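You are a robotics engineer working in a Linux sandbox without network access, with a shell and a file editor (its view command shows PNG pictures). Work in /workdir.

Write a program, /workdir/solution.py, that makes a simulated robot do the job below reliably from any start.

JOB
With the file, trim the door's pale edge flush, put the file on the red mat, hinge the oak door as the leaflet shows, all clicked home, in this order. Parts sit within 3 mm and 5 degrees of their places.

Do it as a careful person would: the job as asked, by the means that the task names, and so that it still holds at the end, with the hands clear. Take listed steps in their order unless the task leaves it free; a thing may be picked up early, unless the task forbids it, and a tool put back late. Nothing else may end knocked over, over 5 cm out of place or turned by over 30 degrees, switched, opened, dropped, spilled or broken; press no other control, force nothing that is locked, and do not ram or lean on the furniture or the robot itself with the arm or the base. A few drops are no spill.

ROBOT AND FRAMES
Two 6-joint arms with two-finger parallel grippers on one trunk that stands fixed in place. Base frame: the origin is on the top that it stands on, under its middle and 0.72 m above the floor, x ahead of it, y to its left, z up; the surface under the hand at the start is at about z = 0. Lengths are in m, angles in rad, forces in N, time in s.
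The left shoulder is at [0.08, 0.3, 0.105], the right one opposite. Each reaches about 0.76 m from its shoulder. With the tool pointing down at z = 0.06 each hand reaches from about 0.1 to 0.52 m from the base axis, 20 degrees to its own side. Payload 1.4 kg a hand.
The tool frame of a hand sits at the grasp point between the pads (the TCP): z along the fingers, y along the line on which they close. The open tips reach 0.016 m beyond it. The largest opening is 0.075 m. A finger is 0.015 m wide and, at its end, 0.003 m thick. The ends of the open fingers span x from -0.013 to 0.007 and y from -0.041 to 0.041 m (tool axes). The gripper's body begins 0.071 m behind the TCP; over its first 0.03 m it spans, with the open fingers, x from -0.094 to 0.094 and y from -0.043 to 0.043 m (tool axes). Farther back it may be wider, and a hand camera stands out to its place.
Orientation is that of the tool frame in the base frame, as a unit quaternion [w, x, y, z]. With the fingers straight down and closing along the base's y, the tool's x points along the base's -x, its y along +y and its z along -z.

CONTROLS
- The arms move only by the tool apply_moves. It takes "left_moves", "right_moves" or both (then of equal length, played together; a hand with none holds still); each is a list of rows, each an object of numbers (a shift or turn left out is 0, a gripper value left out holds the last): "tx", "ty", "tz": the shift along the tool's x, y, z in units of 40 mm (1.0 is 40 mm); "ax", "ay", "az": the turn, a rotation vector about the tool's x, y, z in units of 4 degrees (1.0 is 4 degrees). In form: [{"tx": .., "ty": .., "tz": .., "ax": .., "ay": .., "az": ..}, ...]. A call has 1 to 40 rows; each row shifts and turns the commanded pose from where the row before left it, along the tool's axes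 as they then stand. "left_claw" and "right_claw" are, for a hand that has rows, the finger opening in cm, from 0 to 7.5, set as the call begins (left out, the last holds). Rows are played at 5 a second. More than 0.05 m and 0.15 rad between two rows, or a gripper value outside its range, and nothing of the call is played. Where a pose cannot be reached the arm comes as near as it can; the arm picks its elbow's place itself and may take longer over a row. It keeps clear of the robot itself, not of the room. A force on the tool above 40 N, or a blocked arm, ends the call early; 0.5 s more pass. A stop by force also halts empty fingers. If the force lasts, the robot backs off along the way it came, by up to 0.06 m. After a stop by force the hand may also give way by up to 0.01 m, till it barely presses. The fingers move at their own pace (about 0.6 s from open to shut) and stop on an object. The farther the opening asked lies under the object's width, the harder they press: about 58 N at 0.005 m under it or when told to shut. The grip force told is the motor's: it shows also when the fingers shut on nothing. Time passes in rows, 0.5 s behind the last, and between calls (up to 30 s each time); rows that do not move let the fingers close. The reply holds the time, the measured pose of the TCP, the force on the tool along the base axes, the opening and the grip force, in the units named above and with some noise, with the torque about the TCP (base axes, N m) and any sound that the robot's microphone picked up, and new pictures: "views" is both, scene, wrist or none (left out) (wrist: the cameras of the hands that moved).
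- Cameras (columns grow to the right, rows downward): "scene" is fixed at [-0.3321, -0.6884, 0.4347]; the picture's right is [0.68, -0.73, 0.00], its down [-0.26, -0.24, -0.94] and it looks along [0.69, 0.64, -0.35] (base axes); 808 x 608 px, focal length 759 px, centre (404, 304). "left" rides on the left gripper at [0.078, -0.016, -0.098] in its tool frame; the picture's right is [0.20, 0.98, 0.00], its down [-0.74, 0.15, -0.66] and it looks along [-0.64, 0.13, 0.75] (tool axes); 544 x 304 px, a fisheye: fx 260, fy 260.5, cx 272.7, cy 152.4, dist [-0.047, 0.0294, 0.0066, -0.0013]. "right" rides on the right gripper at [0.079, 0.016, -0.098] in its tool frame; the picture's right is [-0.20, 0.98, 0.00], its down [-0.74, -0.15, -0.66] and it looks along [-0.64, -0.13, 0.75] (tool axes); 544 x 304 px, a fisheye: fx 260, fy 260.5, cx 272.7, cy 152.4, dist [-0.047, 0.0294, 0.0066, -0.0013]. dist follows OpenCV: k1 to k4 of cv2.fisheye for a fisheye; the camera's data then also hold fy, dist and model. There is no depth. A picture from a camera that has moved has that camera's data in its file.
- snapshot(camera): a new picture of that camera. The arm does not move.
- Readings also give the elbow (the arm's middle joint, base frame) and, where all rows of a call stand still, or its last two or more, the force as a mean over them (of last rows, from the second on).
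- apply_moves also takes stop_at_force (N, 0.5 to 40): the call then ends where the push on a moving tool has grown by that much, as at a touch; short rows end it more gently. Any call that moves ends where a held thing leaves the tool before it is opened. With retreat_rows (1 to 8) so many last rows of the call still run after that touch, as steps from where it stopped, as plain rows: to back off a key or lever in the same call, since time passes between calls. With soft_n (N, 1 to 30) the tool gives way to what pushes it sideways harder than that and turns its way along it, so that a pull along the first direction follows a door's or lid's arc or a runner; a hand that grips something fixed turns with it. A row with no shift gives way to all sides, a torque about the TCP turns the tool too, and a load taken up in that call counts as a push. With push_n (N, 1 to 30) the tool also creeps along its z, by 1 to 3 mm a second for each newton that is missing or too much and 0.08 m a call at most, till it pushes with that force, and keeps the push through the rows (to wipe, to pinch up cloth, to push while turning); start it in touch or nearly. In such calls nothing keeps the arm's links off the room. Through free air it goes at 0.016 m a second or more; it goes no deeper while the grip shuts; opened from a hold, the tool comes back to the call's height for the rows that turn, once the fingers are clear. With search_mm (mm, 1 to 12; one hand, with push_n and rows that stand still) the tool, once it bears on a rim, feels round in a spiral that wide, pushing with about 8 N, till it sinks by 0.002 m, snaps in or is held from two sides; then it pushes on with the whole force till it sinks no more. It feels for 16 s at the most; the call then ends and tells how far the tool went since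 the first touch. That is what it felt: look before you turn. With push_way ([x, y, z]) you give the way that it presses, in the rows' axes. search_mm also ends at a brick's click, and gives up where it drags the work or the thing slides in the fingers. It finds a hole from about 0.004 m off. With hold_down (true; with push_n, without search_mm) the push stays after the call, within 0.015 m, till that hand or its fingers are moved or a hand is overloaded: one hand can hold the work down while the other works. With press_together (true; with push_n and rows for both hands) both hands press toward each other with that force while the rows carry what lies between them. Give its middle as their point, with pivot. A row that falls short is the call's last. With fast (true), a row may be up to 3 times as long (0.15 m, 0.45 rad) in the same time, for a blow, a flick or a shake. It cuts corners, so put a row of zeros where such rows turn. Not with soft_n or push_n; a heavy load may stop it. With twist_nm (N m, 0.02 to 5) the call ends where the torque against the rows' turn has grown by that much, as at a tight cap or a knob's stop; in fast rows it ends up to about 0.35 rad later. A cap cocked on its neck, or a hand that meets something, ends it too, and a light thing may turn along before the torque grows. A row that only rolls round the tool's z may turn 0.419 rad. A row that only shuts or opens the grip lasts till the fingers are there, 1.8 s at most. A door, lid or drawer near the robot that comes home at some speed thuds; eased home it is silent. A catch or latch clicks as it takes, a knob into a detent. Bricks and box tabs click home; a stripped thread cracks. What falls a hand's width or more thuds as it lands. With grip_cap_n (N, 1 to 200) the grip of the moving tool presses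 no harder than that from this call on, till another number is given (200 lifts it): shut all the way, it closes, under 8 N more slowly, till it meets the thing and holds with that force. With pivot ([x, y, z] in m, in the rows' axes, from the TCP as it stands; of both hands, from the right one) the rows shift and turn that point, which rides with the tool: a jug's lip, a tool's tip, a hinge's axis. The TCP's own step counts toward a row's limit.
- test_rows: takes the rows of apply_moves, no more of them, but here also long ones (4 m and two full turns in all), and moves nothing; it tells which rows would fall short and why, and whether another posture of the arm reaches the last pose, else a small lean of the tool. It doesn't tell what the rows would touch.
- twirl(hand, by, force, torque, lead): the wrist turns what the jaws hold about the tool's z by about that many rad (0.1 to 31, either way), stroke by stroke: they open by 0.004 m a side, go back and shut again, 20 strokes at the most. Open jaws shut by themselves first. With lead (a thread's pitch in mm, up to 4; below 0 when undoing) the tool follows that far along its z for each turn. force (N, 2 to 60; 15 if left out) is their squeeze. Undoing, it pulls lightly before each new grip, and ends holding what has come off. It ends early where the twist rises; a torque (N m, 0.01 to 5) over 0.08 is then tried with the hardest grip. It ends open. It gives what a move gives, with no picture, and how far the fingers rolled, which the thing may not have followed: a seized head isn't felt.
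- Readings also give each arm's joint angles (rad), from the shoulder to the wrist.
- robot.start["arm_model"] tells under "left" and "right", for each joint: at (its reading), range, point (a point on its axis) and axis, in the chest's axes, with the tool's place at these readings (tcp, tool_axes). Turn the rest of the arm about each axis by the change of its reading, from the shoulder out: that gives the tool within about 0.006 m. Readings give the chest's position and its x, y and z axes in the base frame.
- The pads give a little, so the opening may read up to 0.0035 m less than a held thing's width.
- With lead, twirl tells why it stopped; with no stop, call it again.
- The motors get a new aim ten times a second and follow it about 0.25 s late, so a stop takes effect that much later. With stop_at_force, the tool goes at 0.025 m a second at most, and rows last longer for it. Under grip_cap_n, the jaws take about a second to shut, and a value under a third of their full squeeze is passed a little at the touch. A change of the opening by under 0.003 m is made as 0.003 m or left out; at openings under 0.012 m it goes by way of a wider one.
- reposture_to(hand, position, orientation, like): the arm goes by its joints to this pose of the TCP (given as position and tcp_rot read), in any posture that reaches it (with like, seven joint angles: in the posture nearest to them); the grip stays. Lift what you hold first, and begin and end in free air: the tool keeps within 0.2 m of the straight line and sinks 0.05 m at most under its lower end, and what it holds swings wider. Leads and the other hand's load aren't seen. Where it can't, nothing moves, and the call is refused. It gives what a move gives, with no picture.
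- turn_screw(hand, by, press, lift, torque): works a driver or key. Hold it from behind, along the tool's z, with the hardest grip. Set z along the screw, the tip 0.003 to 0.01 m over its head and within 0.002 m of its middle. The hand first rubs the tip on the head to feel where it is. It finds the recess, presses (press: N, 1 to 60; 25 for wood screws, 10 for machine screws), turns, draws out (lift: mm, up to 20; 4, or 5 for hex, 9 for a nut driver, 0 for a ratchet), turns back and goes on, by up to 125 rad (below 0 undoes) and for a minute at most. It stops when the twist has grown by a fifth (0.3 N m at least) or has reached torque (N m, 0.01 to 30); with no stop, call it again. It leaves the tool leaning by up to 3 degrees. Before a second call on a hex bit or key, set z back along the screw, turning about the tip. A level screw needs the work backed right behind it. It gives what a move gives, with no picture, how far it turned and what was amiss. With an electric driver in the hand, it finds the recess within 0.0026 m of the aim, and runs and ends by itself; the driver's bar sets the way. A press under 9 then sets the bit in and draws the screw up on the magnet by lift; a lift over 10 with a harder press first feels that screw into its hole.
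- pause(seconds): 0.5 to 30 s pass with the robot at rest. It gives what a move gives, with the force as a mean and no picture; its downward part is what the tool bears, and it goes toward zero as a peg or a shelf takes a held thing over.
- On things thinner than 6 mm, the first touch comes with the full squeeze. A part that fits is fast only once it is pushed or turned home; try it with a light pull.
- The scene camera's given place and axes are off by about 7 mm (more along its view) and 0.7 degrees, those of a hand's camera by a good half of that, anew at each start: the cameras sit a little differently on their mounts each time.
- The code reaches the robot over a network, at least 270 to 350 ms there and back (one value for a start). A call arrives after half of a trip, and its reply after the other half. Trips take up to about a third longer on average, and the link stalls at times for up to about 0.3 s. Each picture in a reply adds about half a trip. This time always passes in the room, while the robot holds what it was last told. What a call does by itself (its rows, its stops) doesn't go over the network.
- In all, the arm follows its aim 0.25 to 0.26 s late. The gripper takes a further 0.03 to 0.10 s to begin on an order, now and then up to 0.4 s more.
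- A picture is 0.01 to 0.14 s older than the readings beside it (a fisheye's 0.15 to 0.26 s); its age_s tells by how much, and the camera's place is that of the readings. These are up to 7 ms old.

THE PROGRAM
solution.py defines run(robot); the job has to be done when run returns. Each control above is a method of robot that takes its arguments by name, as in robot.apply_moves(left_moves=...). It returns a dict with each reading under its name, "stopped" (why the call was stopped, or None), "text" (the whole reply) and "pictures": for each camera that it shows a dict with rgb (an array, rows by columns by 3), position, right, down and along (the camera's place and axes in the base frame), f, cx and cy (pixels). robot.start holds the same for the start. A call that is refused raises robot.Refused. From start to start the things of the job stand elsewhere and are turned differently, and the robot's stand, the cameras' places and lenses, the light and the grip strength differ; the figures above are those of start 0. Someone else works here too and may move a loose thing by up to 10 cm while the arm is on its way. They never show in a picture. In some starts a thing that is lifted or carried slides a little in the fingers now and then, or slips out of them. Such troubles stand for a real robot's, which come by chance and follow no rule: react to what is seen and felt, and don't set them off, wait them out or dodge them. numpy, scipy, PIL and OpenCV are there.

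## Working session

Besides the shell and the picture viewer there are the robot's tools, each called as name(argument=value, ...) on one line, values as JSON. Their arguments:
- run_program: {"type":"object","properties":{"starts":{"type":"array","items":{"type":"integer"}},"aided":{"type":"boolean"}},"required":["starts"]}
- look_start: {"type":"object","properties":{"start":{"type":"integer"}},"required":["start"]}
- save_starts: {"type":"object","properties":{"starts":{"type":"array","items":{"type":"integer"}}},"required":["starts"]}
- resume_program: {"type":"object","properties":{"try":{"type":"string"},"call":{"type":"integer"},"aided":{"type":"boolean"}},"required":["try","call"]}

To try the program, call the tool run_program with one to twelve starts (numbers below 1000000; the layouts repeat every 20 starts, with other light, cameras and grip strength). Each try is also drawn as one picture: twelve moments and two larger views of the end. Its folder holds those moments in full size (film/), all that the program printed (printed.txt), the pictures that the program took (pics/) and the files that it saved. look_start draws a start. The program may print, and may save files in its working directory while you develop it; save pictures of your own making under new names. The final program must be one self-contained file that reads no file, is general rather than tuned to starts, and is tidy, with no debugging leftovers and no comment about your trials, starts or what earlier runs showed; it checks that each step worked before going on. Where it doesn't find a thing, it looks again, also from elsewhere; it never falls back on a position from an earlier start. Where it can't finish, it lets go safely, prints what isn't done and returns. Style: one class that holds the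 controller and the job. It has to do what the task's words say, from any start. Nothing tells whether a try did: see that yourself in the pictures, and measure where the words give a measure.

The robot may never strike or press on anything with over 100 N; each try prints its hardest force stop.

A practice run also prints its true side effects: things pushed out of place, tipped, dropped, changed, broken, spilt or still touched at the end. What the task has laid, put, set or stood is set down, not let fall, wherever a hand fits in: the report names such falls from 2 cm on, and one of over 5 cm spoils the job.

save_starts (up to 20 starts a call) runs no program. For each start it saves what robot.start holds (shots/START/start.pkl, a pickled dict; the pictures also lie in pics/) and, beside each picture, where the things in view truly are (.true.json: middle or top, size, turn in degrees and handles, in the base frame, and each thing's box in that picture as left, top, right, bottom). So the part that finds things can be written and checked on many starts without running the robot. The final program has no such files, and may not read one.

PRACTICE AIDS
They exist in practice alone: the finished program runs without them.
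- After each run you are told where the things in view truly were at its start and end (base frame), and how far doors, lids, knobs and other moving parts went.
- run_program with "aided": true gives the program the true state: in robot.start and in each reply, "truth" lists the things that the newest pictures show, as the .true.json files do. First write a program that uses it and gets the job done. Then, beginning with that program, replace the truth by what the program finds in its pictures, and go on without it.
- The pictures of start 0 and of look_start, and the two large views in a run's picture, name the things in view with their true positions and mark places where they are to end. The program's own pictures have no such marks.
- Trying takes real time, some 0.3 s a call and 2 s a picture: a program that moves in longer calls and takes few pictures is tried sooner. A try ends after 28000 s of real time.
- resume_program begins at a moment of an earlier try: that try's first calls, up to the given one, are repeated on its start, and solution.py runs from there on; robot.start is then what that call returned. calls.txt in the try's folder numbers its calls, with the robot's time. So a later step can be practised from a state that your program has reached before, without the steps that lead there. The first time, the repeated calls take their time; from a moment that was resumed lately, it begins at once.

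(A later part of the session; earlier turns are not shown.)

run_program(starts=[57,54,56,90,51,53], aided=true)

```text
start 57: the program ran to its end; ended at 556 s after 105 calls; force stops 0; side effects: none; picture: runs/035_start57/film.png
truly, at the start (base frame, m): file middle [0.369, -0.375, 0.028], turned 30.0 degrees; small oak door middle [0.319, -0.07, 0.041], turned -90.0 degrees; red mat top [0.369, -0.375, 0.021], turned -90.0 degrees; cup hinge middle [0.275, 0.165, 0.023], turned -90.0 degrees; cup hinge middle [0.275, 0.265, 0.023], turned -90.0 degrees; expanding pin middle [0.145, 0.139, 0.006], turned 106.0 degrees; expanding pin middle [0.369, 0.185, 0.017], turned -90.0 degrees; arm cover middle [0.183, 0.238, 0.006], turned 0.0 degrees; expanding pin middle [0.369, 0.23, 0.017], turned -90.0 degrees; expanding pin middle [0.369, 0.275, 0.017], turned -90.0 degrees; arm cover middle [0.317, 0.376, 0.006], turned 106.0 degrees; hinge leaflet middle [0.644, -0.295, 0.133], turned -90.0 degrees; door job board middle [0.369, -0.07, 0.021], turned -90.0 degrees; press leaflet middle [0.644, 0.155, 0.133], turned -90.0 degrees
truly, at the end (base frame, m): file middle [0.369, -0.375, 0.028], turned 30.0 degrees; small oak door middle [0.319, -0.07, 0.041], turned -90.0 degrees; red mat top [0.369, -0.375, 0.021], turned -90.0 degrees; cup hinge middle [0.275, 0.165, 0.023], turned -90.0 degrees; cup hinge middle [0.275, 0.265, 0.023], turned -90.0 degrees; expanding pin middle [0.169, 0.085, 0.006], turned -64.0 degrees; expanding pin middle [0.369, 0.185, 0.017], turned -90.0 degrees; arm cover middle [0.16, 0.197, 0.006], turned 39.0 degrees; expanding pin middle [0.369, 0.23, 0.017], turned -90.0 degrees; expanding pin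 middle [0.369, 0.275, 0.017], turned -90.0 degrees; arm cover middle [0.335, 0.388, 0.006], turned 106.0 degrees; press leaflet middle [0.644, 0.155, 0.133], turned -90.0 degrees; door job board middle [0.369, -0.07, 0.021], turned -90.0 degrees; hinge leaflet middle [0.644, -0.295, 0.133], turned -90.0 degrees
RESULT None
 end call 105 real 608 wait 500 cpu 84

start 54: the program ran to its end; ended at 653 s after 118 calls; force stops 0; side effects: none; picture: runs/035_start54/film.png
truly, at the start (base frame, m): file middle [0.369, -0.375, 0.028], turned 30.0 degrees; small oak door middle [0.319, -0.07, 0.041], turned -90.0 degrees; red mat top [0.369, -0.375, 0.021], turned -90.0 degrees; cup hinge middle [0.275, 0.165, 0.023], turned -90.0 degrees; cup hinge middle [0.275, 0.265, 0.023], turned -90.0 degrees; expanding pin middle [0.369, 0.14, 0.017], turned -90.0 degrees; expanding pin middle [0.16, 0.112, 0.011], turned 82.0 degrees; arm cover middle [0.176, 0.185, 0.009], turned 6.0 degrees; expanding pin middle [0.408, 0.371, 0.006], turned -171.0 degrees; expanding pin middle [0.274, 0.369, 0.011], turned 45.0 degrees; arm cover middle [0.444, 0.215, 0.019], turned -90.0 degrees; hinge leaflet middle [0.644, -0.295, 0.133], turned -90.0 degrees; door job board middle [0.369, -0.07, 0.021], turned -90.0 degrees; press leaflet middle [0.644, 0.155, 0.133], turned -90.0 degrees
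truly, at the end (base frame, m): file middle [0.369, -0.375, 0.028], turned 30.0 degrees; small oak door middle [0.319, -0.07, 0.041], turned -90.0 degrees; red mat top [0.369, -0.375, 0.021], turned -90.0 degrees; cup hinge middle [0.275, 0.165, 0.023], turned -90.0 degrees; cup hinge middle [0.275, 0.265, 0.023], turned -90.0 degrees; expanding pin middle [0.369, 0.14, 0.017], turned -90.0 degrees; expanding pin middle [0.16, 0.112, 0.011], turned 82.0 degrees; arm cover middle [0.142, 0.146, 0.009], turned -9.0 degrees; expanding pin middle [0.35, 0.366, 0.007], turned 70.0 degrees; expanding pin middle [0.333, 0.39, 0.006], turned 167.0 degrees; arm cover middle [0.444, 0.215, 0.019], turned -90.0 degrees; door job board middle [0.369, -0.07, 0.021], turned -90.0 degrees; hinge leaflet middle [0.644, -0.295, 0.133], turned -90.0 degrees
RESULT None
 end call 118 real 688 wait 569 cpu 100

start 56: the program ran to its end; ended at 598 s after 115 calls; force stops 0; side effects: none; picture: runs/035_start56/film.png
truly, at the start (base frame, m): file middle [0.369, -0.275, 0.028], turned 30.0 degrees; small oak door middle [0.319, 0.03, 0.041], turned -90.0 degrees; red mat top [0.369, -0.275, 0.021], turned -90.0 degrees; cup hinge middle [0.275, 0.265, 0.023], turned -90.0 degrees; cup hinge middle [0.275, 0.365, 0.023], turned -90.0 degrees; expanding pin middle [0.369, 0.24, 0.017], turned -90.0 degrees; expanding pin middle [0.187, 0.407, 0.011], turned -59.0 degrees; arm cover middle [0.375, 0.48, 0.009], turned -91.0 degrees; expanding pin middle [0.369, 0.33, 0.017], turned -90.0 degrees; expanding pin middle [0.328, 0.463, 0.017], turned -35.0 degrees; arm cover middle [0.177, 0.333, 0.009], turned -158.0 degrees; hinge leaflet middle [0.644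, -0.195, 0.133], turned -90.0 degrees; door job board middle [0.369, 0.03, 0.021], turned -90.0 degrees
truly, at the end (base frame, m): file middle [0.369, -0.275, 0.028], turned 30.0 degrees; small oak door middle [0.319, 0.03, 0.041], turned -90.0 degrees; red mat top [0.369, -0.275, 0.021], turned -90.0 degrees; cup hinge middle [0.275, 0.265, 0.023], turned -90.0 degrees; cup hinge middle [0.275, 0.365, 0.023], turned -90.0 degrees; expanding pin middle [0.369, 0.24, 0.017], turned -90.0 degrees; expanding pin middle [0.188, 0.475, 0.011], turned 62.0 degrees; arm cover middle [0.358, 0.482, 0.009], turned -94.0 degrees; expanding pin middle [0.369, 0.33, 0.017], turned -90.0 degrees; expanding pin middle [0.282, 0.48, 0.011], turned 28.0 degrees; arm cover middle [0.166, 0.376, 0.009], turned -178.0 degrees; door job board middle [0.369, 0.03, 0.021], turned -90.0 degrees
RESULT None
 end call 115 real 653 wait 529 cpu 100

start 90: the program ran to its end; ended at 798 s after 141 calls; force stops 0; side effects: none; picture: runs/035_start90/film.png
truly, at the start (base frame, m): file middle [0.369, -0.175, 0.028], turned 30.0 degrees; small oak door middle [0.319, 0.13, 0.041], turned -90.0 degrees; red mat top [0.369, -0.175, 0.021], turned -90.0 degrees; cup hinge middle [0.275, 0.365, 0.023], turned -90.0 degrees; cup hinge middle [0.325, 0.555, 0.02], turned -159.0 degrees; expanding pin middle [0.184, 0.066, 0.011], turned 33.0 degrees; expanding pin middle [0.369, 0.385, 0.017], turned -90.0 degrees; arm cover middle [0.18, 0.38, 0.011], turned -89.0 degrees; expanding pin middle [0.178, 0.348, 0.006], turned 83.0 degrees; expanding pin middle [0.257, 0.476, 0.017], turned 138.0 degrees; arm cover middle [0.178, 0.441, 0.011], turned 84.0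 degrees; hinge leaflet middle [0.644, -0.095, 0.133], turned -90.0 degrees; door job board middle [0.369, 0.13, 0.021], turned -90.0 degrees
truly, at the end (base frame, m): file middle [0.369, -0.175, 0.028], turned 30.0 degrees; small oak door middle [0.319, 0.13, 0.041], turned -90.0 degrees; red mat top [0.369, -0.175, 0.021], turned -90.0 degrees; cup hinge middle [0.275, 0.365, 0.023], turned -90.0 degrees; cup hinge middle [0.31, 0.559, 0.016], turned -168.0 degrees; expanding pin middle [0.17, 0.022, 0.007], turned -76.0 degrees; expanding pin middle [0.369, 0.385, 0.017], turned -90.0 degrees; arm cover middle [0.171, 0.382, 0.006], turned -91.0 degrees; expanding pin middle [0.175, 0.34, 0.007], turned 83.0 degrees; arm cover middle [0.175, 0.493, 0.006], turned 89.0 degrees; door job board middle [0.369, 0.13, 0.021], turned -90.0 degrees
RESULT None
 end call 141 real 800 wait 649 cpu 136

start 51: the program ran to its end; ended at 326 s after 61 calls; force stops 0; side effects: none; picture: runs/035_start51/film.png
truly, at the start (base frame, m): file middle [0.369, -0.375, 0.028], turned 30.0 degrees; small oak door middle [0.319, -0.07, 0.041], turned -90.0 degrees; red mat top [0.369, -0.375, 0.021], turned -90.0 degrees; cup hinge middle [0.275, 0.165, 0.023], turned -90.0 degrees; cup hinge middle [0.275, 0.265, 0.023], turned -90.0 degrees; expanding pin middle [0.139, 0.227, 0.006], turned -86.0 degrees; expanding pin middle [0.369, 0.185, 0.017], turned -90.0 degrees; arm cover middle [0.444, 0.165, 0.019], turned -90.0 degrees; expanding pin middle [0.369, 0.23, 0.017], turned -90.0 degrees; expanding pin middle [0.369, 0.275, 0.017], turned -90.0 degrees; arm cover middle [0.444, 0.215, 0.019], turned -90.0 degrees; hinge leaflet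 middle [0.644, -0.295, 0.133], turned -90.0 degrees; door job board middle [0.369, -0.07, 0.021], turned -90.0 degrees; press leaflet middle [0.644, 0.155, 0.133], turned -90.0 degrees
truly, at the end (base frame, m): file middle [0.369, -0.375, 0.028], turned 30.0 degrees; small oak door middle [0.319, -0.07, 0.041], turned -90.0 degrees; red mat top [0.369, -0.375, 0.021], turned -90.0 degrees; cup hinge middle [0.275, 0.165, 0.023], turned -90.0 degrees; cup hinge middle [0.275, 0.265, 0.023], turned -90.0 degrees; expanding pin middle [0.148, 0.17, 0.006], turned 107.0 degrees; expanding pin middle [0.369, 0.185, 0.017], turned -90.0 degrees; arm cover middle [0.444, 0.165, 0.019], turned -90.0 degrees; expanding pin middle [0.369, 0.23, 0.017], turned -90.0 degrees; expanding pin middle [0.369, 0.275, 0.017], turned -90.0 degrees; arm cover middle [0.444, 0.215, 0.019], turned -90.0 degrees; door job board middle [0.369, -0.07, 0.021], turned -90.0 degrees; hinge leaflet middle [0.644, -0.295, 0.133], turned -90.0 degrees
RESULT None
 end call 61 real 380 wait 308 cpu 58

start 53: the program ran to its end; ended at 489 s after 88 calls; force stops 0; side effects: none; picture: runs/035_start53/film.png
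truly, at the start (base frame, m): file middle [0.369, -0.325, 0.028], turned 30.0 degrees; small oak door middle [0.319, -0.02, 0.041], turned -90.0 degrees; red mat top [0.369, -0.325, 0.021], turned -90.0 degrees; cup hinge middle [0.275, 0.215, 0.023], turned -90.0 degrees; cup hinge middle [0.275, 0.315, 0.023], turned -90.0 degrees; expanding pin middle [0.191, 0.204, 0.017], turned 166.0 degrees; expanding pin middle [0.369, 0.235, 0.017], turned -90.0 degrees; arm cover middle [0.444, 0.215, 0.019], turned -90.0 degrees; expanding pin middle [0.371, 0.468, 0.006], turned -8.0 degrees; expanding pin middle [0.309, 0.42, 0.011], turned 6.0 degrees; arm cover middle [0.444, 0.265, 0.019], turned -90.0 degrees; hinge leaflet middle [0.644, -0.245, 0.133], turned -90.0 degrees; press leaflet middle [0.644, 0.205, 0.133], turned -90.0 degrees; door job board middle [0.369, -0.02, 0.021], turned -90.0 degrees
truly, at the end (base frame, m): file middle [0.369, -0.325, 0.028], turned 30.0 degrees; small oak door middle [0.319, -0.02, 0.041], turned -90.0 degrees; red mat top [0.369, -0.325, 0.021], turned -90.0 degrees; cup hinge middle [0.275, 0.215, 0.023], turned -90.0 degrees; cup hinge middle [0.275, 0.315, 0.023], turned -90.0 degrees; expanding pin middle [0.135, 0.202, 0.006], turned 56.0 degrees; expanding pin middle [0.369, 0.235, 0.017], turned -90.0 degrees; arm cover middle [0.444, 0.215, 0.019], turned -90.0 degrees; expanding pin middle [0.309, 0.447, 0.007], turned 26.0 degrees; expanding pin middle [0.265, 0.419, 0.007], turned 100.0 degrees; arm cover middle [0.444, 0.265, 0.019], turned -90.0 degrees; press leaflet middle [0.644, 0.205, 0.133], turned -90.0 degrees; hinge leaflet middle [0.644, -0.245, 0.133], turned -90.0 degrees; door job board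 middle [0.369, -0.02, 0.021], turned -90.0 degrees
RESULT None
 end call 88 real 556 wait 439 cpu 95
```

```bash
cd /workdir; ls runs | tail -8; for d in runs/035_*; do echo "#### $d"; grep "==\|SWEEP\|tool went\|moved\|LOST\|DRAG" $d/trace.txt | cut -c1-200 | head -40; done
```

```text
034_start93
034_start99
035_start51
035_start53
035_start54
035_start56
035_start57
035_start90
#### runs/035_start51
== drag pin [-229, 297, 7] t90 h-178
38 SWEEP left [-230, 295, 15] y15 p-20 s0 by [13, -48, 0] 4.3
  tool went [14, -46, -1]
  -> moved [1, -13, 0] [-227, 284, 7] t90 h-174
== sweep pin [-227, 284, 7] t90 h-174
50 SWEEP left [-232, 300, 5] y20 p-20 s0 by [0, -55, 0] 5.0
  -> moved [7, -45, 0] [-220, 239, 7] t90 h17
#### runs/035_start53
== drag pin [3, 487, 6] t90 h-99
32 SWEEP left [-2, 480, 13] y30 p-0 s0 by [-43, -25, 0] 0.5
  tool went [-48, -25, -4]
  -> moved [-14, 0, 0] [-11, 487, 6] t90 h-84
== sweep pin [-11, 487, 6] t90 h-84
42 SWEEP left [1, 489, 2] y40 p-0 s0 by [-53, -14, 0] 0.9
  -> moved [-48, -21, 0] [-59, 466, 6] t90 h-64
== drag pin [-178, 223, 17] t0 h-34
52 SWEEP left [-183, 223, 27] y-0 p-0 s0 by [-13, -48, 0] 3.3
  tool went [-13, -48, -1]
  -> moved [-38, 28, -11] [-215, 250, 6] t90 h134
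== sweep pin [-215, 250, 6] t90 h134
63 SWEEP left [-217, 274, 4] y-80 p-0 s-25 by [0, -55, 0] 6.8
  -> moved [-18, -30, 0] [-233, 221, 6] t90 h147
== drag pin [-59, 439, 11] t0 h-25
72 SWEEP left [-63, 437, 21] y30 p-0 s0 by [18, 18, 0] 0.3
  tool went [18, 15, -1]
  -> moved [-44, -1, -3] [-102, 438, 8] t90 h178
== sweep pin [-102, 438, 8] t90 h178
83 SWEEP left [-111, 422, 11] y-15 p-35 s20 by [14, 53, 0] inf
  -> moved [-1, 0, -1] [-103, 438, 6] t90 h-1
#### runs/035_start54
== drag pin [39, 442, 6] t90 h-79
42 SWEEP left [34, 446, 12] y15 p-0 s0 by [-48, 13, 0] 1.1
  tool went [-51, 9, -4]
  -> moved [-11, 0, 0] [28, 442, 6] t90 h-72
== sweep pin [28, 442, 6] t90 h-72
55 SWEEP left [43, 437, 1] y80 p-0 s0 by [-55, 0, 0] 2.2
  LOST
== drag pin [-95, 439, 11] t0 h48
69 SWEEP left [-99, 438, 20] y15 p-0 s0 by [48, 13, 0] 0.6
  tool went [50, 13, 1]
  -> moved [15, 3, -3] [-78, 443, 7] t90 h18
== sweep pin [-78, 443, 7] t90 h18
82 SWEEP left [-98, 433, 5] y100 p-20 s0 by [53, 14, 0] 1.4
  -> moved [43, 16, -1] [-36, 460, 6] t90 h75
== drag cover [-192, 255, 9] t90 h-93
95 SWEEP left [-200, 256, 17] y-15 p-0 s0 by [-6, -24, 0] 5.6
  tool went [-7, -24, 2]
  -> moved [-9, -23, 0] [-201, 232, 9] t90 h-94
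== sweep cover [-201, 232, 9] t90 h-94
105 SWEEP right [-187, 251, 3] y100 p20 s0 by [-27, -48, 0] 5.8
  -> moved [-26, -16, 0] [-227, 216, 9] t90 h-100
#### runs/035_start56
== drag pin [-182, 376, 12] t0 h165
32 SWEEP left [-184, 372, 21] y60 p-0 s0 by [0, 50, 0] 2.7
  tool went [-1, 48, 1]
  -> moved [0, 28, 0] [-182, 404, 10] t180 h145
== sweep pin [-182, 404, 10] t180 h145
43 SWEEP left [-177, 380, 5] y180 p-0 s25 by [0, 63, 0] 4.9
  -> moved [1, 39, -1] [-181, 444, 9] t180 h63
== drag pin [-40, 433, 17] t0 h49
55 SWEEP left [-44, 430, 27] y30 p-0 s0 by [-48, 13, 0] 0.3
  tool went [-49, 11, -3]
  -> moved [-1, 32, -6] [-41, 465, 9] t180 h81
== sweep pin [-41, 465, 9] t180 h81
66 SWEEP left [-30, 467, 1] y20 p-0 s0 by [-53, -14, 0] 1.3
  -> moved [-45, -16, 1] [-87, 449, 10] t180 h6
== drag cover [7, 449, 7] t90 h-178
77 SWEEP left [3, 450, 15] y30 p-0 s0 by [-50, 0, 0] 3.7
  tool went [-49, 0, 3]
  -> moved [-48, -1, 0] [-41, 448, 8] t90 h-179
== sweep cover [-41, 448, 8] t90 h-179
88 SWEEP left [-74, 447, 2] y20 p20 s0 by [30, 0, 0] 5.4
  -> moved [31, 3, -1] [-11, 451, 7] t90 h176
== drag cover [-191, 303, 9] t90 h-87
97 SWEEP left [-196, 297, 19] y75 p-20 s0 by [-13, 48, 0] 10.1
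  tool went [-14, 43, 4]
  -> moved [-11, 42, -1] [-202, 345, 7] t90 h-88
== sweep cover [-202, 345, 7] t90 h-88
108 SWEEP left [-192, 306, 1] y100 p-0 s0 by [-16, 61, 0] 7.5
  -> moved [0, 0, 0] [-202, 345, 7] t90 h-88
#### runs/035_start57
== drag pin [-222, 208, 6] t90 h17
38 SWEEP left [-221, 213, 13] y-45 p-0 s0 by [13, -48, 0] 1.8
  tool went [12, -49, -1]
  -> moved [4, -12, 0] [-219, 196, 7] t90 h22
== sweep pin [-219, 196, 7] t90 h22
49 SWEEP left [-221, 216, 2] y-140 p-0 s0 by [14, -53, 0] 2.5
  -> moved [21, -42, 0] [-198, 155, 6] t90 h-152
== drag cover [-186, 307, 6] t41 h91
60 SWEEP left [-186, 312, 17] y-105 p-0 s0 by [-25, -43, 0] 6.7
  tool went [-27, -40, -1]
  -> moved [-11, 0, 1] [-197, 307, 7] t53 h-79
== sweep cover [-197, 307, 7] t53 h-79
71 SWEEP left [-187, 347, 2] y-100 p-0 s0 by [-16, -61, 0] 8.4
  -> moved [-12, -41, -1] [-209, 266, 6] t41 h-50
== drag cover [-52, 446, 5] t41 h16
83 SWEEP left [-56, 446, 16] y15 p-0 s0 by [0, 50, 0] 2.4
  tool went [0, 49, -1]
  -> moved [-2, 10, 0] [-54, 455, 5] t41 h-165
== sweep cover [-54, 455, 5] t41 h-165
94 SWEEP left [-88, 454, 1] y20 p20 s0 by [30, 0, 0] 4.0
  -> moved [21, 2, 0] [-33, 457, 5] t41 h17
#### runs/035_start90
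== drag hinge [-53, 448, 16] t21 h-70
31 SWEEP left [-42, 413, 38] y45 p-0 s0 by [-48, 13, 0] 14.5
  tool went [-48, 10, -5]
  LOST
== drag pin [-192, 218, 6] t90 h175
40 SWEEP left [-199, 214, 13] y60 p-0 s12 by [-13, -22, 0] 10.4
  tool went [-14, -21, -2]
  -> moved [-3, -8, 1] [-195, 210, 7] t90 h170
== sweep pin [-195, 210, 7] t90 h170
50 SWEEP left [-189, 189, 3] y100 p20 s0 by [-8, 29, 0] 14.8
  -> moved [0, 0, 0] [-195, 210, 8] t90 h171
== drag pin [-111, 345, 17] t0 h33
57 SWEEP left [-115, 343, 27] y30 p-0 s0 by [0, -25, 0] 1.0
  tool went [-1, -26, -3]
  LOST
== drag pin [-184, -64, 11] t0 h-40
63 SWEEP left [-186, -60, 21] y-60 p-0 s0 by [-13, -22, 0] 0.2
  tool went [-13, -21, -1]
  -> moved [-4, -14, -4] [-188, -79, 6] t90 h-108
== sweep pin [-188, -79, 6] t90 h-108
77 SWEEP right [-178, -58, 2] y180 p-0 s0 by [-8, -29, 0] 2.4
  -> moved [-10, -30, 1] [-199, -109, 7] t90 h15
== drag cover [-193, 310, 15] t149 h-8
100 SWEEP left [-186, 306, 26] y45 p-0 s0 by [-13, 48, 0] 2.1
  tool went [-15, 47, -1]
  -> moved [0, 3, -4] [-193, 313, 10] t17 h-178
== sweep cover [-193, 313, 10] t17 h-178
111 SWEEP left [-194, 282, 3] y80 p20 s0 by [0, 63, 0] 3.1
  -> moved [-1, 49, -5] [-194, 362, 5] t41 h179
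== drag cover [-189, 249, 10] t31 h-179
122 SWEEP left [-180, 247, 26] y45 p-0 s0 by [-13, 48, 0] 3.8
  tool went [-13, 49, 1]
  -> moved [-8, 2, -4] [-197, 251, 6] t41 h-179
== sweep cover [-197, 251, 6] t41 h-179
133 SWEEP left [-191, 228, 2] y100 p20 s0 by [-14, 53, 0] 6.6
  -> moved [0, 0, 0] [-197, 251, 6] t41 h-180
```

```bash
cd /workdir; cat dev/drag.py; wc -l dev/src/*.py
```

```text
import sys, os; sys.path.insert(0,'/workdir/dev')
from exp import *
class D(Exp):
    def drag(self, part):
        shifts, costs = self.sweeps(part)
        if not len(shifts):
            return
        corners, middle = apply(part.pose, part.shape.corners), apply(part.pose, part.shape.middle)
        which, yaws, pitches, rolls = combinations(np.argsort(costs)[:20], np.arange(0.0, 360, 15),
                                                   (-35.0, -20, 0, 20, 40, 55), (-25.0, -12, 0, 12, 25))
        tools = tool_pose((0, 0, 0), yaws, pitches) @ pose(rotation=turn_about(EX, rolls))
        tips = self.gripper_points(tools, 0.003)[:, self.gripper.points[:, 2] == TIP[2]]
        top = corners[corners[:, 2] > corners[:, 2].max() - 0.003].mean(0)
        top[2] = corners[:, 2].max()
        low = (tips * (tips[..., 2:] < tips[..., 2:].min(1, keepdims=True) + 0.002)).sum(1) / (tips[..., 2:] < tips[..., 2:].min(1, keepdims=True) + 0.002).sum(1)
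        starts, strokes, room = shifted(tools, top - low), shifts[which], self.room(part)
        totals = np.array([self.pose_costs(hand, starts, 0.003, room) + self.pose_costs(hand, shifted(starts, strokes), 0.003, room) for hand in HANDS])
        totals = totals / 3 + costs[which] + np.abs(rolls) / 40
        side, best = np.unravel_index(totals.argmin(), totals.shape)
        hand, start = HANDS[side], starts[best]
        self.note("sweep", hand, start, strokes[best], totals.min())
        if np.isfinite(totals.min()) and self.travel(hand, shifted(start, 0.025 * EZ), claw=0.003, picture=True):
            self.look(hand)
            if self.move(hand, shifted(start, 0.004 * EZ), step=0.008) and self.settle(hand, shifted(start, 0.003 * EZ), 0.001, 2) < 0.004:
                shares = np.r_[0, 0, 0, np.linspace(0, 1, 14), 1]
                forces = np.outer(shares > 0, 2.5 * unit(strokes[best])) - 3.5 * EZ
                forces[-1] = 0
                self.press(hand, TIP, shifted(start, np.outer(shares, strokes[best])), forces)
                say('  tool went', mm(self.tool(hand)[:3,3]-start[:3,3],0))
            self.move(hand, shifted(self.tool(hand), 0.03 * EZ), step=0.008)
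def run(robot):
    if robot.start['time']>1:
        j=D(robot,resume='/workdir/runs/034_start74/ck_p408.pkl')
        def f():
            p=[p for p in j.known('cover') if not p.seated][0]; j.drag(p); j.find_again(p,p.pose[:3,3]); return j.hinge_door()
        return j.go(f,70,600)
    j=D(robot)
    def f():
        j.get_bearings(); j.search(list(HOLDERS), NEAR_SPOTS, (0,), [])
        for p in [p for p in j.parts if length(HOLDERS[p.shape.name]-p.pose[:2,3]).min()>.004]:
            for how in (j.drag,j.sweep):
                a=apply(p.pose,p.shape.middle); say('==',how.__name__,p.shape.name,ps(p.pose)); how(p)
                name=p.shape.name; j.forget(p); before=list(j.parts); j.search([name],[a],(-50,0,50),[])
                new=[q for q in j.parts if not any(q is b for b in before)]
                if not new: say('  LOST'); break
                p=min(new,key=lambda q:length(q.pose[:3,3]-a)); say('  -> moved',mm(apply(p.pose,p.shape.middle)-a,0),ps(p.pose))
    j.go(f,170,900)
    94 dev/src/00_head.py
   115 dev/src/10_geometry.py
   163 dev/src/20_pictures.py
   392 dev/src/30_shapes.py
   132 dev/src/40_arms.py
    95 dev/src/45_moves.py
   143 dev/src/47_room.py
   135 dev/src/50_sight.py
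   164 dev/src/60_parts.py
   352 dev/src/70_handling.py
   211 dev/src/80_job.py
  1996 total
```

```bash
cd /workdir; cat dev/src/70_handling.py
```

```text
    # ------------------------------------------------------------------ choosing grips

    def grip_costs(self, hand, shape, frames, room, most=3):
        """The cost of each grip (up to a cost of its own of most) on each pose of a part, and the twin which gives it."""
        frames, grips = frames[:, None] @ shape.twins, shape.grips
        closing, along = (frames[..., 2, :3] @ grips.frames[:, :3, axis].T for axis in (1, 2))
        level = np.abs(closing) < np.where((np.arange(len(frames)) == 0)[:, None, None] | (grips.costs > 3), 0.55, 0.1)
        state, twin, grip = np.nonzero((along < -0.62) & level & (grips.costs <= most))
        costs = np.full(along.shape, np.inf)
        costs[state, twin, grip] = self.pose_costs(hand, frames[state, twin] @ grips.frames[grip],
                                                   grips.widths[grip] + FINGER_ROOM, room)
        costs += 3 * np.abs(closing)
        return costs.min(1), costs.argmin(1)

    def resting_poses(self, part):
        """Poses in which a part can be left for a new grip, and what each one costs."""
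        shape, frames, costs = part.shape, [], []
        if shape.name == "file":
            x, y, yaws = combinations((-0.03, 0), (0, MAT_Y), np.arange(0.0, 360, 15))
            frames = laid_file(np.c_[x, y, 0 * x], yaws, self.floor)
            free = (gap_under(self.room(part)[0], apply(frames, shape.outline)) > -0.003) & (frames[:, 2, 2] > 0.995)
            return list(frames[free]), [2] * free.sum()
        for x, y in [(CUP_X, CUP_Y), (CUP_X, -CUP_Y)] if shape.name == "hinge" else RESTING_SPOTS:
            if self.is_free(np.array([x, y, height_under(self.floor, np.array([x, y])) + 0.01]), 0.025, part):
                for rest, cost in zip(shape.rests, shape.rest_costs):
                    yaws = np.arange(0.0, 360 / (len(shape.twins) if abs(rest[2, 2]) > 0.99 else 1), 15)
                    frames += list(dropped(shape, pose((x, y, 0), turn_about(EZ, yaws) @ rest), self.floor))
                    costs += [cost] * len(yaws)
        return frames, costs

    def plan(self, part, seat, resting, most=3, margin=1):
        """The next stage of a part's cheapest way to seat: by which hand and grip, from which twin, to where."""
        shape, room = part.shape, self.room(part, margin)
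        frames, extra = self.resting_poses(part) if resting else ([], [])
        frames, extra = np.array([part.pose, seat] + frames), np.array([np.inf, 0] + extra)
        costs, twins = map(np.array, zip(*(self.grip_costs(hand, shape, frames, room, most) for hand in HANDS)))
        costs[:, 1, shape.grips.costs >= ROUGH] = np.inf
        left = np.where(extra == 0, 0, np.inf)
        for _ in range(4):
            onward = costs + (left + extra)[:, None]
            whole = costs + onward.min(1, keepdims=True) + shape.grips.costs
            left = np.where(extra == 0, 0, whole.min((0, 2)))
        side, grip = np.unravel_index(whole[:, 0].argmin(), whole[:, 0].shape)
        state = onward[side, :, grip].argmin()
        return Record(cost=left[0], hand=HANDS[side], grip=grip, twin=shape.twins[twins[side, 0, grip]],
                      target=frames[state] @ shape.twins[twins[side, state, grip]], final=state == 1)

    def best_plan(self, part, seat):
        """A plan without a new grip on the way if that is easy, and with awkward grips only if nothing else does."""
        for resting, most, margin, easy in ((False, 3, 1, 4), (True, 3, 1, 10), (True, 9, 1, np.inf), (True, 9, -1, np.inf)):
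            plan = self.plan(part, seat, resting, most, margin)
            if plan.cost < easy:
                break
        return plan

    # ------------------------------------------------------------------ taking and leaving things

    def pick(self, hand, part, grip):
        """Takes a thing by that grip and, unless it stands in its hole, lifts it; tells whether it is in the hand."""
        shape, arm = part.shape, self.arms[hand]
        frame, width = shape.grips.frames[grip], shape.grips.widths[grip]
        opening, tool = width + (0.025 if shape.name == "file" else FINGER_ROOM), part.pose @ frame
        if not self.travel(hand, backed_off(tool, 0.03), claw=opening, picture=True):
            self.shunned.append((hand, tool))
            return False
        freedom = np.array([1, 1, 0, 0, 0, len(shape.twins) < 3])
        found, share = self.fit_again(shape, self.look(hand), part.pose, freedom, 0.006 if shape.name == "file" else 0.0025)
        self.note("hover", part, found, share)
        part.sharp = False
        if share > 0.08:
            part.pose = found if len(shape.twins) < 3 else pose(found[:3, 3], part.pose[:3, :3])
        elif not part.trusted:
            part.trusted = True
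            return False
        part.trusted = False
        tool = part.pose @ frame
        if self.move(hand, backed_off(tool, 0.012), backed_off(tool, 0.001), step=0.012, rest=1):
            self.settle(hand, tool, 0.0007, 3)
            self.send(hand, [], 1, rest=5, claw=0)
            part.width, part.grip = width, inverse(frame)
            slip = twist_between(part.grip, inverse(self.tool(hand)) @ part.pose)
            arm.held, part.in_hand = part, nudged(part.grip, slip * IN_FINGERS)
            part.taken, arm.side = part.in_hand, None
            self.note("shut", part, hand, tool)
            part.in_hole &= self.holds(hand) and self.opening(hand) < width + 0.002
            if part.in_hole:
                return True
            if self.holds(hand) and self.opening(hand) < width + 0.002:
                self.move(hand, shifted(self.tool(hand), 0.022 * EZ), step=0.01, rest=2)
                if self.tool(hand)[2, 3] > tool[2, 3] + 0.01:
                    return self.holds(hand)
        self.shunned.append((hand, tool))
        self.let_go(hand, opening)
        return False

    def holds(self, hand):
        part = self.arms[hand].held
        return part is not None and bool(self.opening(hand) > part.width - 0.0055)

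    def held_pose(self, hand):
        return self.tool(hand) @ self.arms[hand].held.in_hand

    def let_go(self, hand, opening):
        """Eases the hand, opens it and takes it up and away."""
        arm = self.arms[hand]
        if self.holds(hand):
            arm.held.pose = self.held_pose(hand)
        if arm.held is not None:
            arm.held.in_hand, arm.held = None, None
        self.press(hand, TIP, self.tool(hand), np.zeros(3), rest=2)
        self.send(hand, [], 1, rest=5, claw=opening)
        tool = self.tool(hand)
        self.move(hand, backed_off(tool, 0.012), backed_off(tool, 0.03), step=0.008)

    def check_grip(self, hand):
        """Looks where the hand is, and how a hinge or the file sits in it; the fingers hide smaller parts."""
        part, view = self.arms[hand].held, self.look(hand)
        if part.shape.name == "file":
            close = Record(**dict(vars(view), frame=self.mount(hand)))
            part.creep, found, share = best_turn(part.shape, close, PINCH, EY, part.taken, np.arange(-30, 30.1, 1))
            self.note("in hand", part, found, share)
            part.in_hand = found
        elif part.shape.name == "hinge":
            found, share = self.fit_held(part, view)
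            self.note("in hand", part, found, share)
            part.in_hand = found if share > 0.1 else part.in_hand
        return view

    def hover(self, hand, frame):
        """Brings the held thing to frame, checked by a look; returns the last view, or None if it cannot."""
        part, view = self.arms[hand].held, None
        for go in (self.travel, self.move, self.move):
            options = dict(picture=True) if go == self.travel else dict(picture=True, rest=2)
            if not go(hand, frame @ inverse(part.in_hand), **options) or not self.holds(hand):
                self.shunned += [(hand, frame @ inverse(part.in_hand))] * self.holds(hand)
                return None
            view = self.check_grip(hand)
            miss = twist_between(frame, self.held_pose(hand))
            if length(miss[:3]) < 0.006 and length(miss[3:]) < 0.07:
                break
        return view

    def bear(self, hand, frame, forces, **options):
        """Presses with the held thing's lowest point, which is meant to be as in frame."""
        part = self.arms[hand].held
        lowest = part.in_hand[:3, 3] + part.in_hand[:3, 2] * part.shape.corners[:, 2].min() * (frame[..., 2, 2].min() > 0.9)
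        return self.press(hand, lowest, frame @ inverse(part.in_hand), forces, **options) and self.holds(hand)

    def put_down(self, hand, frame):
        """Sets the held thing down on level ground; tells whether it got there."""
        part = self.arms[hand].held
        if not self.holds(hand) or self.hover(hand, shifted(frame, 0.012 * EZ)) is None:
            return False
        if not self.move(hand, shifted(frame, 0.001 * EZ) @ inverse(part.in_hand), step=0.005):
            return False
        self.bear(hand, frame, np.outer((2.5, 4), -EZ), rest=2)
        self.let_go(hand, part.width + FINGER_ROOM + 0.004)
        return True

    def sweeps(self, part):
        """Ways to push a thing along the ground: the shifts, and how awkward the thing would be to take after each."""
        shape, room, middle = part.shape, self.room(part), apply(part.pose, part.shape.middle)
        angles, distances = combinations(np.arange(0.0, 360, 15), (0.025, 0.05))
        shifts = turn_about(EZ, angles)[..., 0] * distances[:, None]
        core = middle + (apply(part.pose, shape.corners) - middle) * (0.7, 0.7, 1)
        gaps = gap_under(room[0], core + np.linspace(0.3 * shifts, shifts, 6)[:, :, None])
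        shifts = shifts[(gaps.min(0) > -0.002) & (gaps.max(0) < 0.006)]
        spun = pose(middle, turn_about(EZ, np.array([-30.0, 0, 30]))) @ shifted(part.pose, -middle)
        frames = np.vstack([part.pose[None], shifted(spun, shifts[:, None]).reshape(-1, 4, 4)])
        costs = np.min([(self.grip_costs(hand, shape, frames, room)[0] + shape.grips.costs).min(1) for hand in HANDS], 0)
        reach = length(middle + shifts - self.foot(self.nearest_hands(middle)[0]))
        return shifts, np.minimum(costs[1:], 12).reshape(-1, 3) @ (0.2, 0.6, 0.2) + 30 * np.abs(reach - 0.28)

    def sweep(self, part):
        """Pushes a thing that no grip suits with the fingertips, towards a place where it is easier to take."""
        shifts, costs = self.sweeps(part)
        if not len(shifts):
            return
        corners, middle = apply(part.pose, part.shape.corners), apply(part.pose, part.shape.middle)
        which, gaps, yaws, pitches, rolls = combinations(np.argsort(costs)[:20], (0.01, 0.018), np.arange(0.0, 360, 20),
                                                         (-35.0, -20, 0, 20, 40, 55), (-25.0, 0, 25))
        ways, tools = unit(shifts[which]), tool_pose((0, 0, 0), yaws, pitches) @ pose(rotation=turn_about(EX, rolls))
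        tips = self.gripper_points(tools, FORK)[:, self.gripper.points[:, 2] == TIP[2]]
        spots = middle - ways * (gaps + ((middle - corners) @ ways.T).max(0))[:, None] - tips.mean(1)
        spots[:, 2] = corners[:, 2].min() + 0.002 - tips[..., 2].min(1)
        starts, strokes = shifted(tools, spots), shifts[which] + ways * (gaps[:, None] - 0.005)
        totals = np.array([self.pose_costs(hand, starts, FORK, self.room())
                           + self.pose_costs(hand, shifted(starts, strokes), FORK, self.room(part)) for hand in HANDS])
        totals = totals / 3 + costs[which] + 50 * gaps + np.abs(rolls) / 40
        side, best = np.unravel_index(totals.argmin(), totals.shape)
        hand, start = HANDS[side], starts[best]
        self.note("sweep", hand, start, strokes[best], totals.min())
        self.shunned.append((hand, start))
        if np.isfinite(totals.min()) and self.travel(hand, backed_off(start, 0.03), claw=FORK, picture=True):
            self.look(hand)
            if self.move(hand, backed_off(start, 0.01), start, step=0.008) and self.settle(hand, start, 0.001, 2) < 0.004:
                self.move(hand, *shifted(start, np.linspace(0, strokes[best], 8)), step=0.004)
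            self.move(hand, backed_off(self.tool(hand), 0.03), step=0.008)

    # ------------------------------------------------------------------ putting parts into their holes

    def rub(self, hand, frame, way, reach, lines=(0, 0), slack=0.0):
        """Three strokes of the held part, to reach along way from frame and back, which go across from line to line.

        Slack is how much farther the arm has to aim than the part is to go. Returns the part's offset from frame.
        """
        axes, sides = np.array([way, np.cross(EZ, way), EZ]), np.repeat((1, -1, 1), 4)
        path = np.c_[sides * (reach * np.tile((-0.3, 0.4, 1, 1), 3) + slack), np.linspace(*lines, 12), 0 * sides]
        self.bear(hand, shifted(frame, path @ axes), np.outer(1.5 * sides, way) - 4.5 * EZ)
        return self.held_pose(hand)[:3, 3] - frame[:3, 3]

    def correct_grip(self, hand, error):
        """Takes it that the held part is not where it seems to be, but error short of that."""
        self.arms[hand].held.in_hand = inverse(self.tool(hand)) @ shifted(self.held_pose(hand), -error)

    def seek_hole(self, hand, mouth, way):
        """Feels for the hole with the held part, whose pose at the hole's mouth is given; tells whether it sank in.

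        A pin is first set down beside its hole, which shows how far it stands out of the fingers. If it
        then hardly moves, it has met the hole at once, and the next try starts from what that tells.
        """
        part, across = self.arms[hand].held, np.cross(EZ, way)
        start = shifted(mouth, -0.004 * way * (part.shape.name == "pin"))
        if not self.move(hand, shifted(start, -0.001 * EZ) @ inverse(part.in_hand), step=0.006):
            return False
        if part.shape.name == "pin":
            self.bear(hand, start, np.outer((3, 5.5), -EZ), rest=1, picture=True)
            self.look(hand)
            self.note("touch", hand, start)
            self.correct_grip(hand, (self.held_pose(hand)[:3, 3] - start[:3, 3]) * EZ)
        lines = np.array([-0.6, 0.6, 1.8, -0.6, -1.8, -3, 0, 2, 3.2, 4.4, 0, -3, -4.4]) / 1000
        lead, slack, misses = np.zeros(3), 0.0, []
        for count, (line, next_line) in enumerate(zip(lines, lines[1:])):
            side, reach = (-1) ** count, min(0.002 + 0.001 * count, 0.004)
            miss = self.rub(hand, shifted(mouth, lead), side * way, reach, (side * line, side * next_line), slack) + lead
            self.note("rub", hand, mouth, way, (side * reach, next_line), slack, lead)
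            if self.clicked or not self.holds(hand) or length(miss[:2]) > 0.011:
                return self.clicked
            if miss[2] < -SUNK[part.shape.name]:
                back = self.rub(hand, shifted(mouth, miss), -side * way, 0.002)
                self.note("back", back * 1000)
                self.correct_grip(hand, (miss + back / 2) * (1, 1, 0))
                return self.clicked or length(back[:2]) < 0.0045 and length((miss + back / 2)[:2]) < 0.0065
            misses.append(miss * (1, 1, 0))
            if part.shape.name == "pin" and count == 4 and np.ptp(np.array(misses) @ np.c_[way, across], axis=0).max() < 0.0043:
                self.correct_grip(hand, np.mean(misses, 0))
                return False
            error = (miss - side * reach * way - next_line * across) * (1, 1, 0)
            slack = np.clip(slack - 0.4 * side * error @ way, -0.002, 0.005)
            lead = np.clip(lead - 0.6 * error + 0.25 * (error @ way) * way, -0.006, 0.006)
        return False

    def shake(self, hand, frame, way, force):
        """Shakes the held part about frame, quickly along way and slowly across it, and looks where it then is."""
        k = np.arange(21)
        quick = force * (-1) ** (k // 2) * np.clip(np.minimum((k - 1) / 4, (20 - k) / 5), 0, 1)
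        slow, down = force * np.sin(np.pi * k / 10), np.interp(k, (14, 20), (4.5, 7))
        self.bear(hand, frame, np.c_[quick, slow, down] @ np.array([way, np.cross(EZ, way), -EZ]), rest=1, picture=True)
        drift = self.held_pose(hand)[:3, 3] - frame[:3, 3]
        self.check_grip(hand)
        self.note("shake", hand, frame, drift)

    def push_home(self, hand, name, spot, tool):
        """Pushes down ever harder with that spot of the tool until the part clicks, and eases off again."""
        for force in PUSHES[name]:
            if self.clicked or not self.press(hand, spot, tool, np.outer(force - np.array([6, 3, 0]), -EZ), rest=3):
                break
            self.note("push", hand, tool, force)
        self.press(hand, spot, tool, np.outer((12, 7, 3), -EZ), rest=1)

    def work_home(self, hand, seat, way):
        """Shakes the held part down its hole and pushes it, unless the tool leans too far; tells whether it sits."""
        part = self.arms[hand].held
        for swing in (1.2, 1.7):
            if self.clicked or not self.holds(hand):
                break
            level = 0 if part.shape.name == "hinge" else max(self.held_pose(hand)[2, 3] - seat[2, 3], 0)
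            self.shake(hand, shifted(seat, level * EZ), way, swing)
            frame = self.held_pose(hand)
            if part.shape.name == "hinge":
                if length(frame[:3, 3] - seat[:3, 3]) < 0.004 and frame[2, 2] > np.cos(np.radians(5)):
                    return self.holds(hand)
            elif self.clicked or self.tool(hand)[2, 2] > UPRIGHT:
                break
            else:
                tool = pose(frame[:3, 3], seat[:3, :3]) @ inverse(part.in_hand)
                self.push_home(hand, part.shape.name, part.in_hand[:3, 3], tool)
        return self.clicked

    def tap_home(self, part, seat):
        """Pushes with shut fingertips on a part that stands in its hole; tells whether it clicked."""
        top = seat[:3, 3] + part.shape.corners[:, 2].max() * EZ - 0.005 * EX * (part.shape.name == "cover")
        plan = self.plan(part, seat, False)
        hand, rotation = plan.hand, (plan.target @ part.shape.grips.frames[plan.grip])[:3, :3]
        tip = TIP - 0.0045 * (1 + np.clip(10 * rotation[2, 0], -1, 1)) * EX
        tool = pose(top + 0.004 * EZ, rotation) @ pose(-tip)
        for swing in (0.8, 1.6):
            if self.clicked or not np.isfinite(plan.cost) or not self.travel(hand, shifted(tool, 0.018 * EZ), claw=0, picture=True):
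                break
            self.look(hand)
            self.settle(hand, shifted(tool, 0.008 * EZ), 0.001, 2)
            k = np.arange(14)
            rub = swing * np.c_[(-1) ** (k // 2), (-1) ** (k // 3), 0 * k] * (k < 12)[:, None]
            touched = self.move(hand, tool, step=0.004) and self.press(hand, tip, tool, rub - 7 * EZ, rest=1)
            miss = apply(self.tool(hand), tip) - top
            self.note("tap", miss * 1000)
            if touched and length(miss[:2]) < 0.005 and miss[2] > -0.003:
                self.push_home(hand, part.shape.name, tip, tool)
            self.move(hand, shifted(tool, 0.025 * EZ), step=0.01)
        return self.clicked

    def withdraw(self, hand):
        k = np.arange(11)
        frames = shifted(self.held_pose(hand), np.outer(k, 0.0015 * EZ))
        part, forces = self.arms[hand].held, np.c_[0.7 * (-1) ** k, 0.7 * (-1) ** (k // 2), 2 + 0 * k] * (k < 8)[:, None]
        self.press(hand, part.in_hand[:3, 3], frames @ inverse(part.in_hand), forces)

    def insert(self, hand, seat):
        """Puts the held part into its hole and home; tells whether it sits. A part that is stuck is never pulled."""
        part = self.arms[hand].held
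        name, again, self.clicked = part.shape.name, part.in_hole, False
        cup = np.array([CUP_X, np.sign(seat[1, 3]) * CUP_Y, seat[2, 3]])
        way = EX if name == "hinge" else unit(seat[:3, 3] - cup)
        for _ in range(3):
            if not again:
                mouth = shifted(seat, -part.shape.corners[:, 2].min() * EZ)
                view = self.hover(hand, shifted(mouth, 0.009 * EZ))
                yaw = self.hinge_yaw(view, cup[1]) if view and name == "pin" else 0.0
                if view is None or yaw is None:
                    return False
                mouth = shifted(mouth, (turn_about(EZ, yaw) - np.eye(3)) @ (seat[:3, 3] - cup))
            if again or self.seek_hole(hand, mouth, way):
                home, upright = self.work_home(hand, seat, way), self.tool(hand)[2, 2] < UPRIGHT
                if home or name != "hinge":
                    self.let_go(hand, part.width + FINGER_ROOM)
                    part.pose, part.in_hole = seat, name != "hinge"
                    return home or (upright or again) and self.tap_home(part, seat)
            if not self.holds(hand):
                return False
            self.withdraw(hand)
        return False

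    def hinge_yaw(self, view, y):
        """How far the hinge in the cup at y is turned (degrees); None if it has to be seated anew."""
        cup = np.array([CUP_X, y, DOOR_TOP])
        hinge = min(self.known("hinge"), key=lambda hinge: length(hinge.pose[:3, 3] - cup))
        if any(pin.seated and length(pin.pose[:3, 3] - cup) < 0.04 for pin in self.known("pin")):
            return 0.0
        yaw, hinge.pose, share = best_turn(hinge.shape, view, cup, EZ, pose(cup), np.arange(-70, 70.1, 0.5))
        self.note("yaw", y, yaw, share)
        hinge.seated = abs(yaw) < 12 and share > 0.05
        return yaw if hinge.seated else None
```

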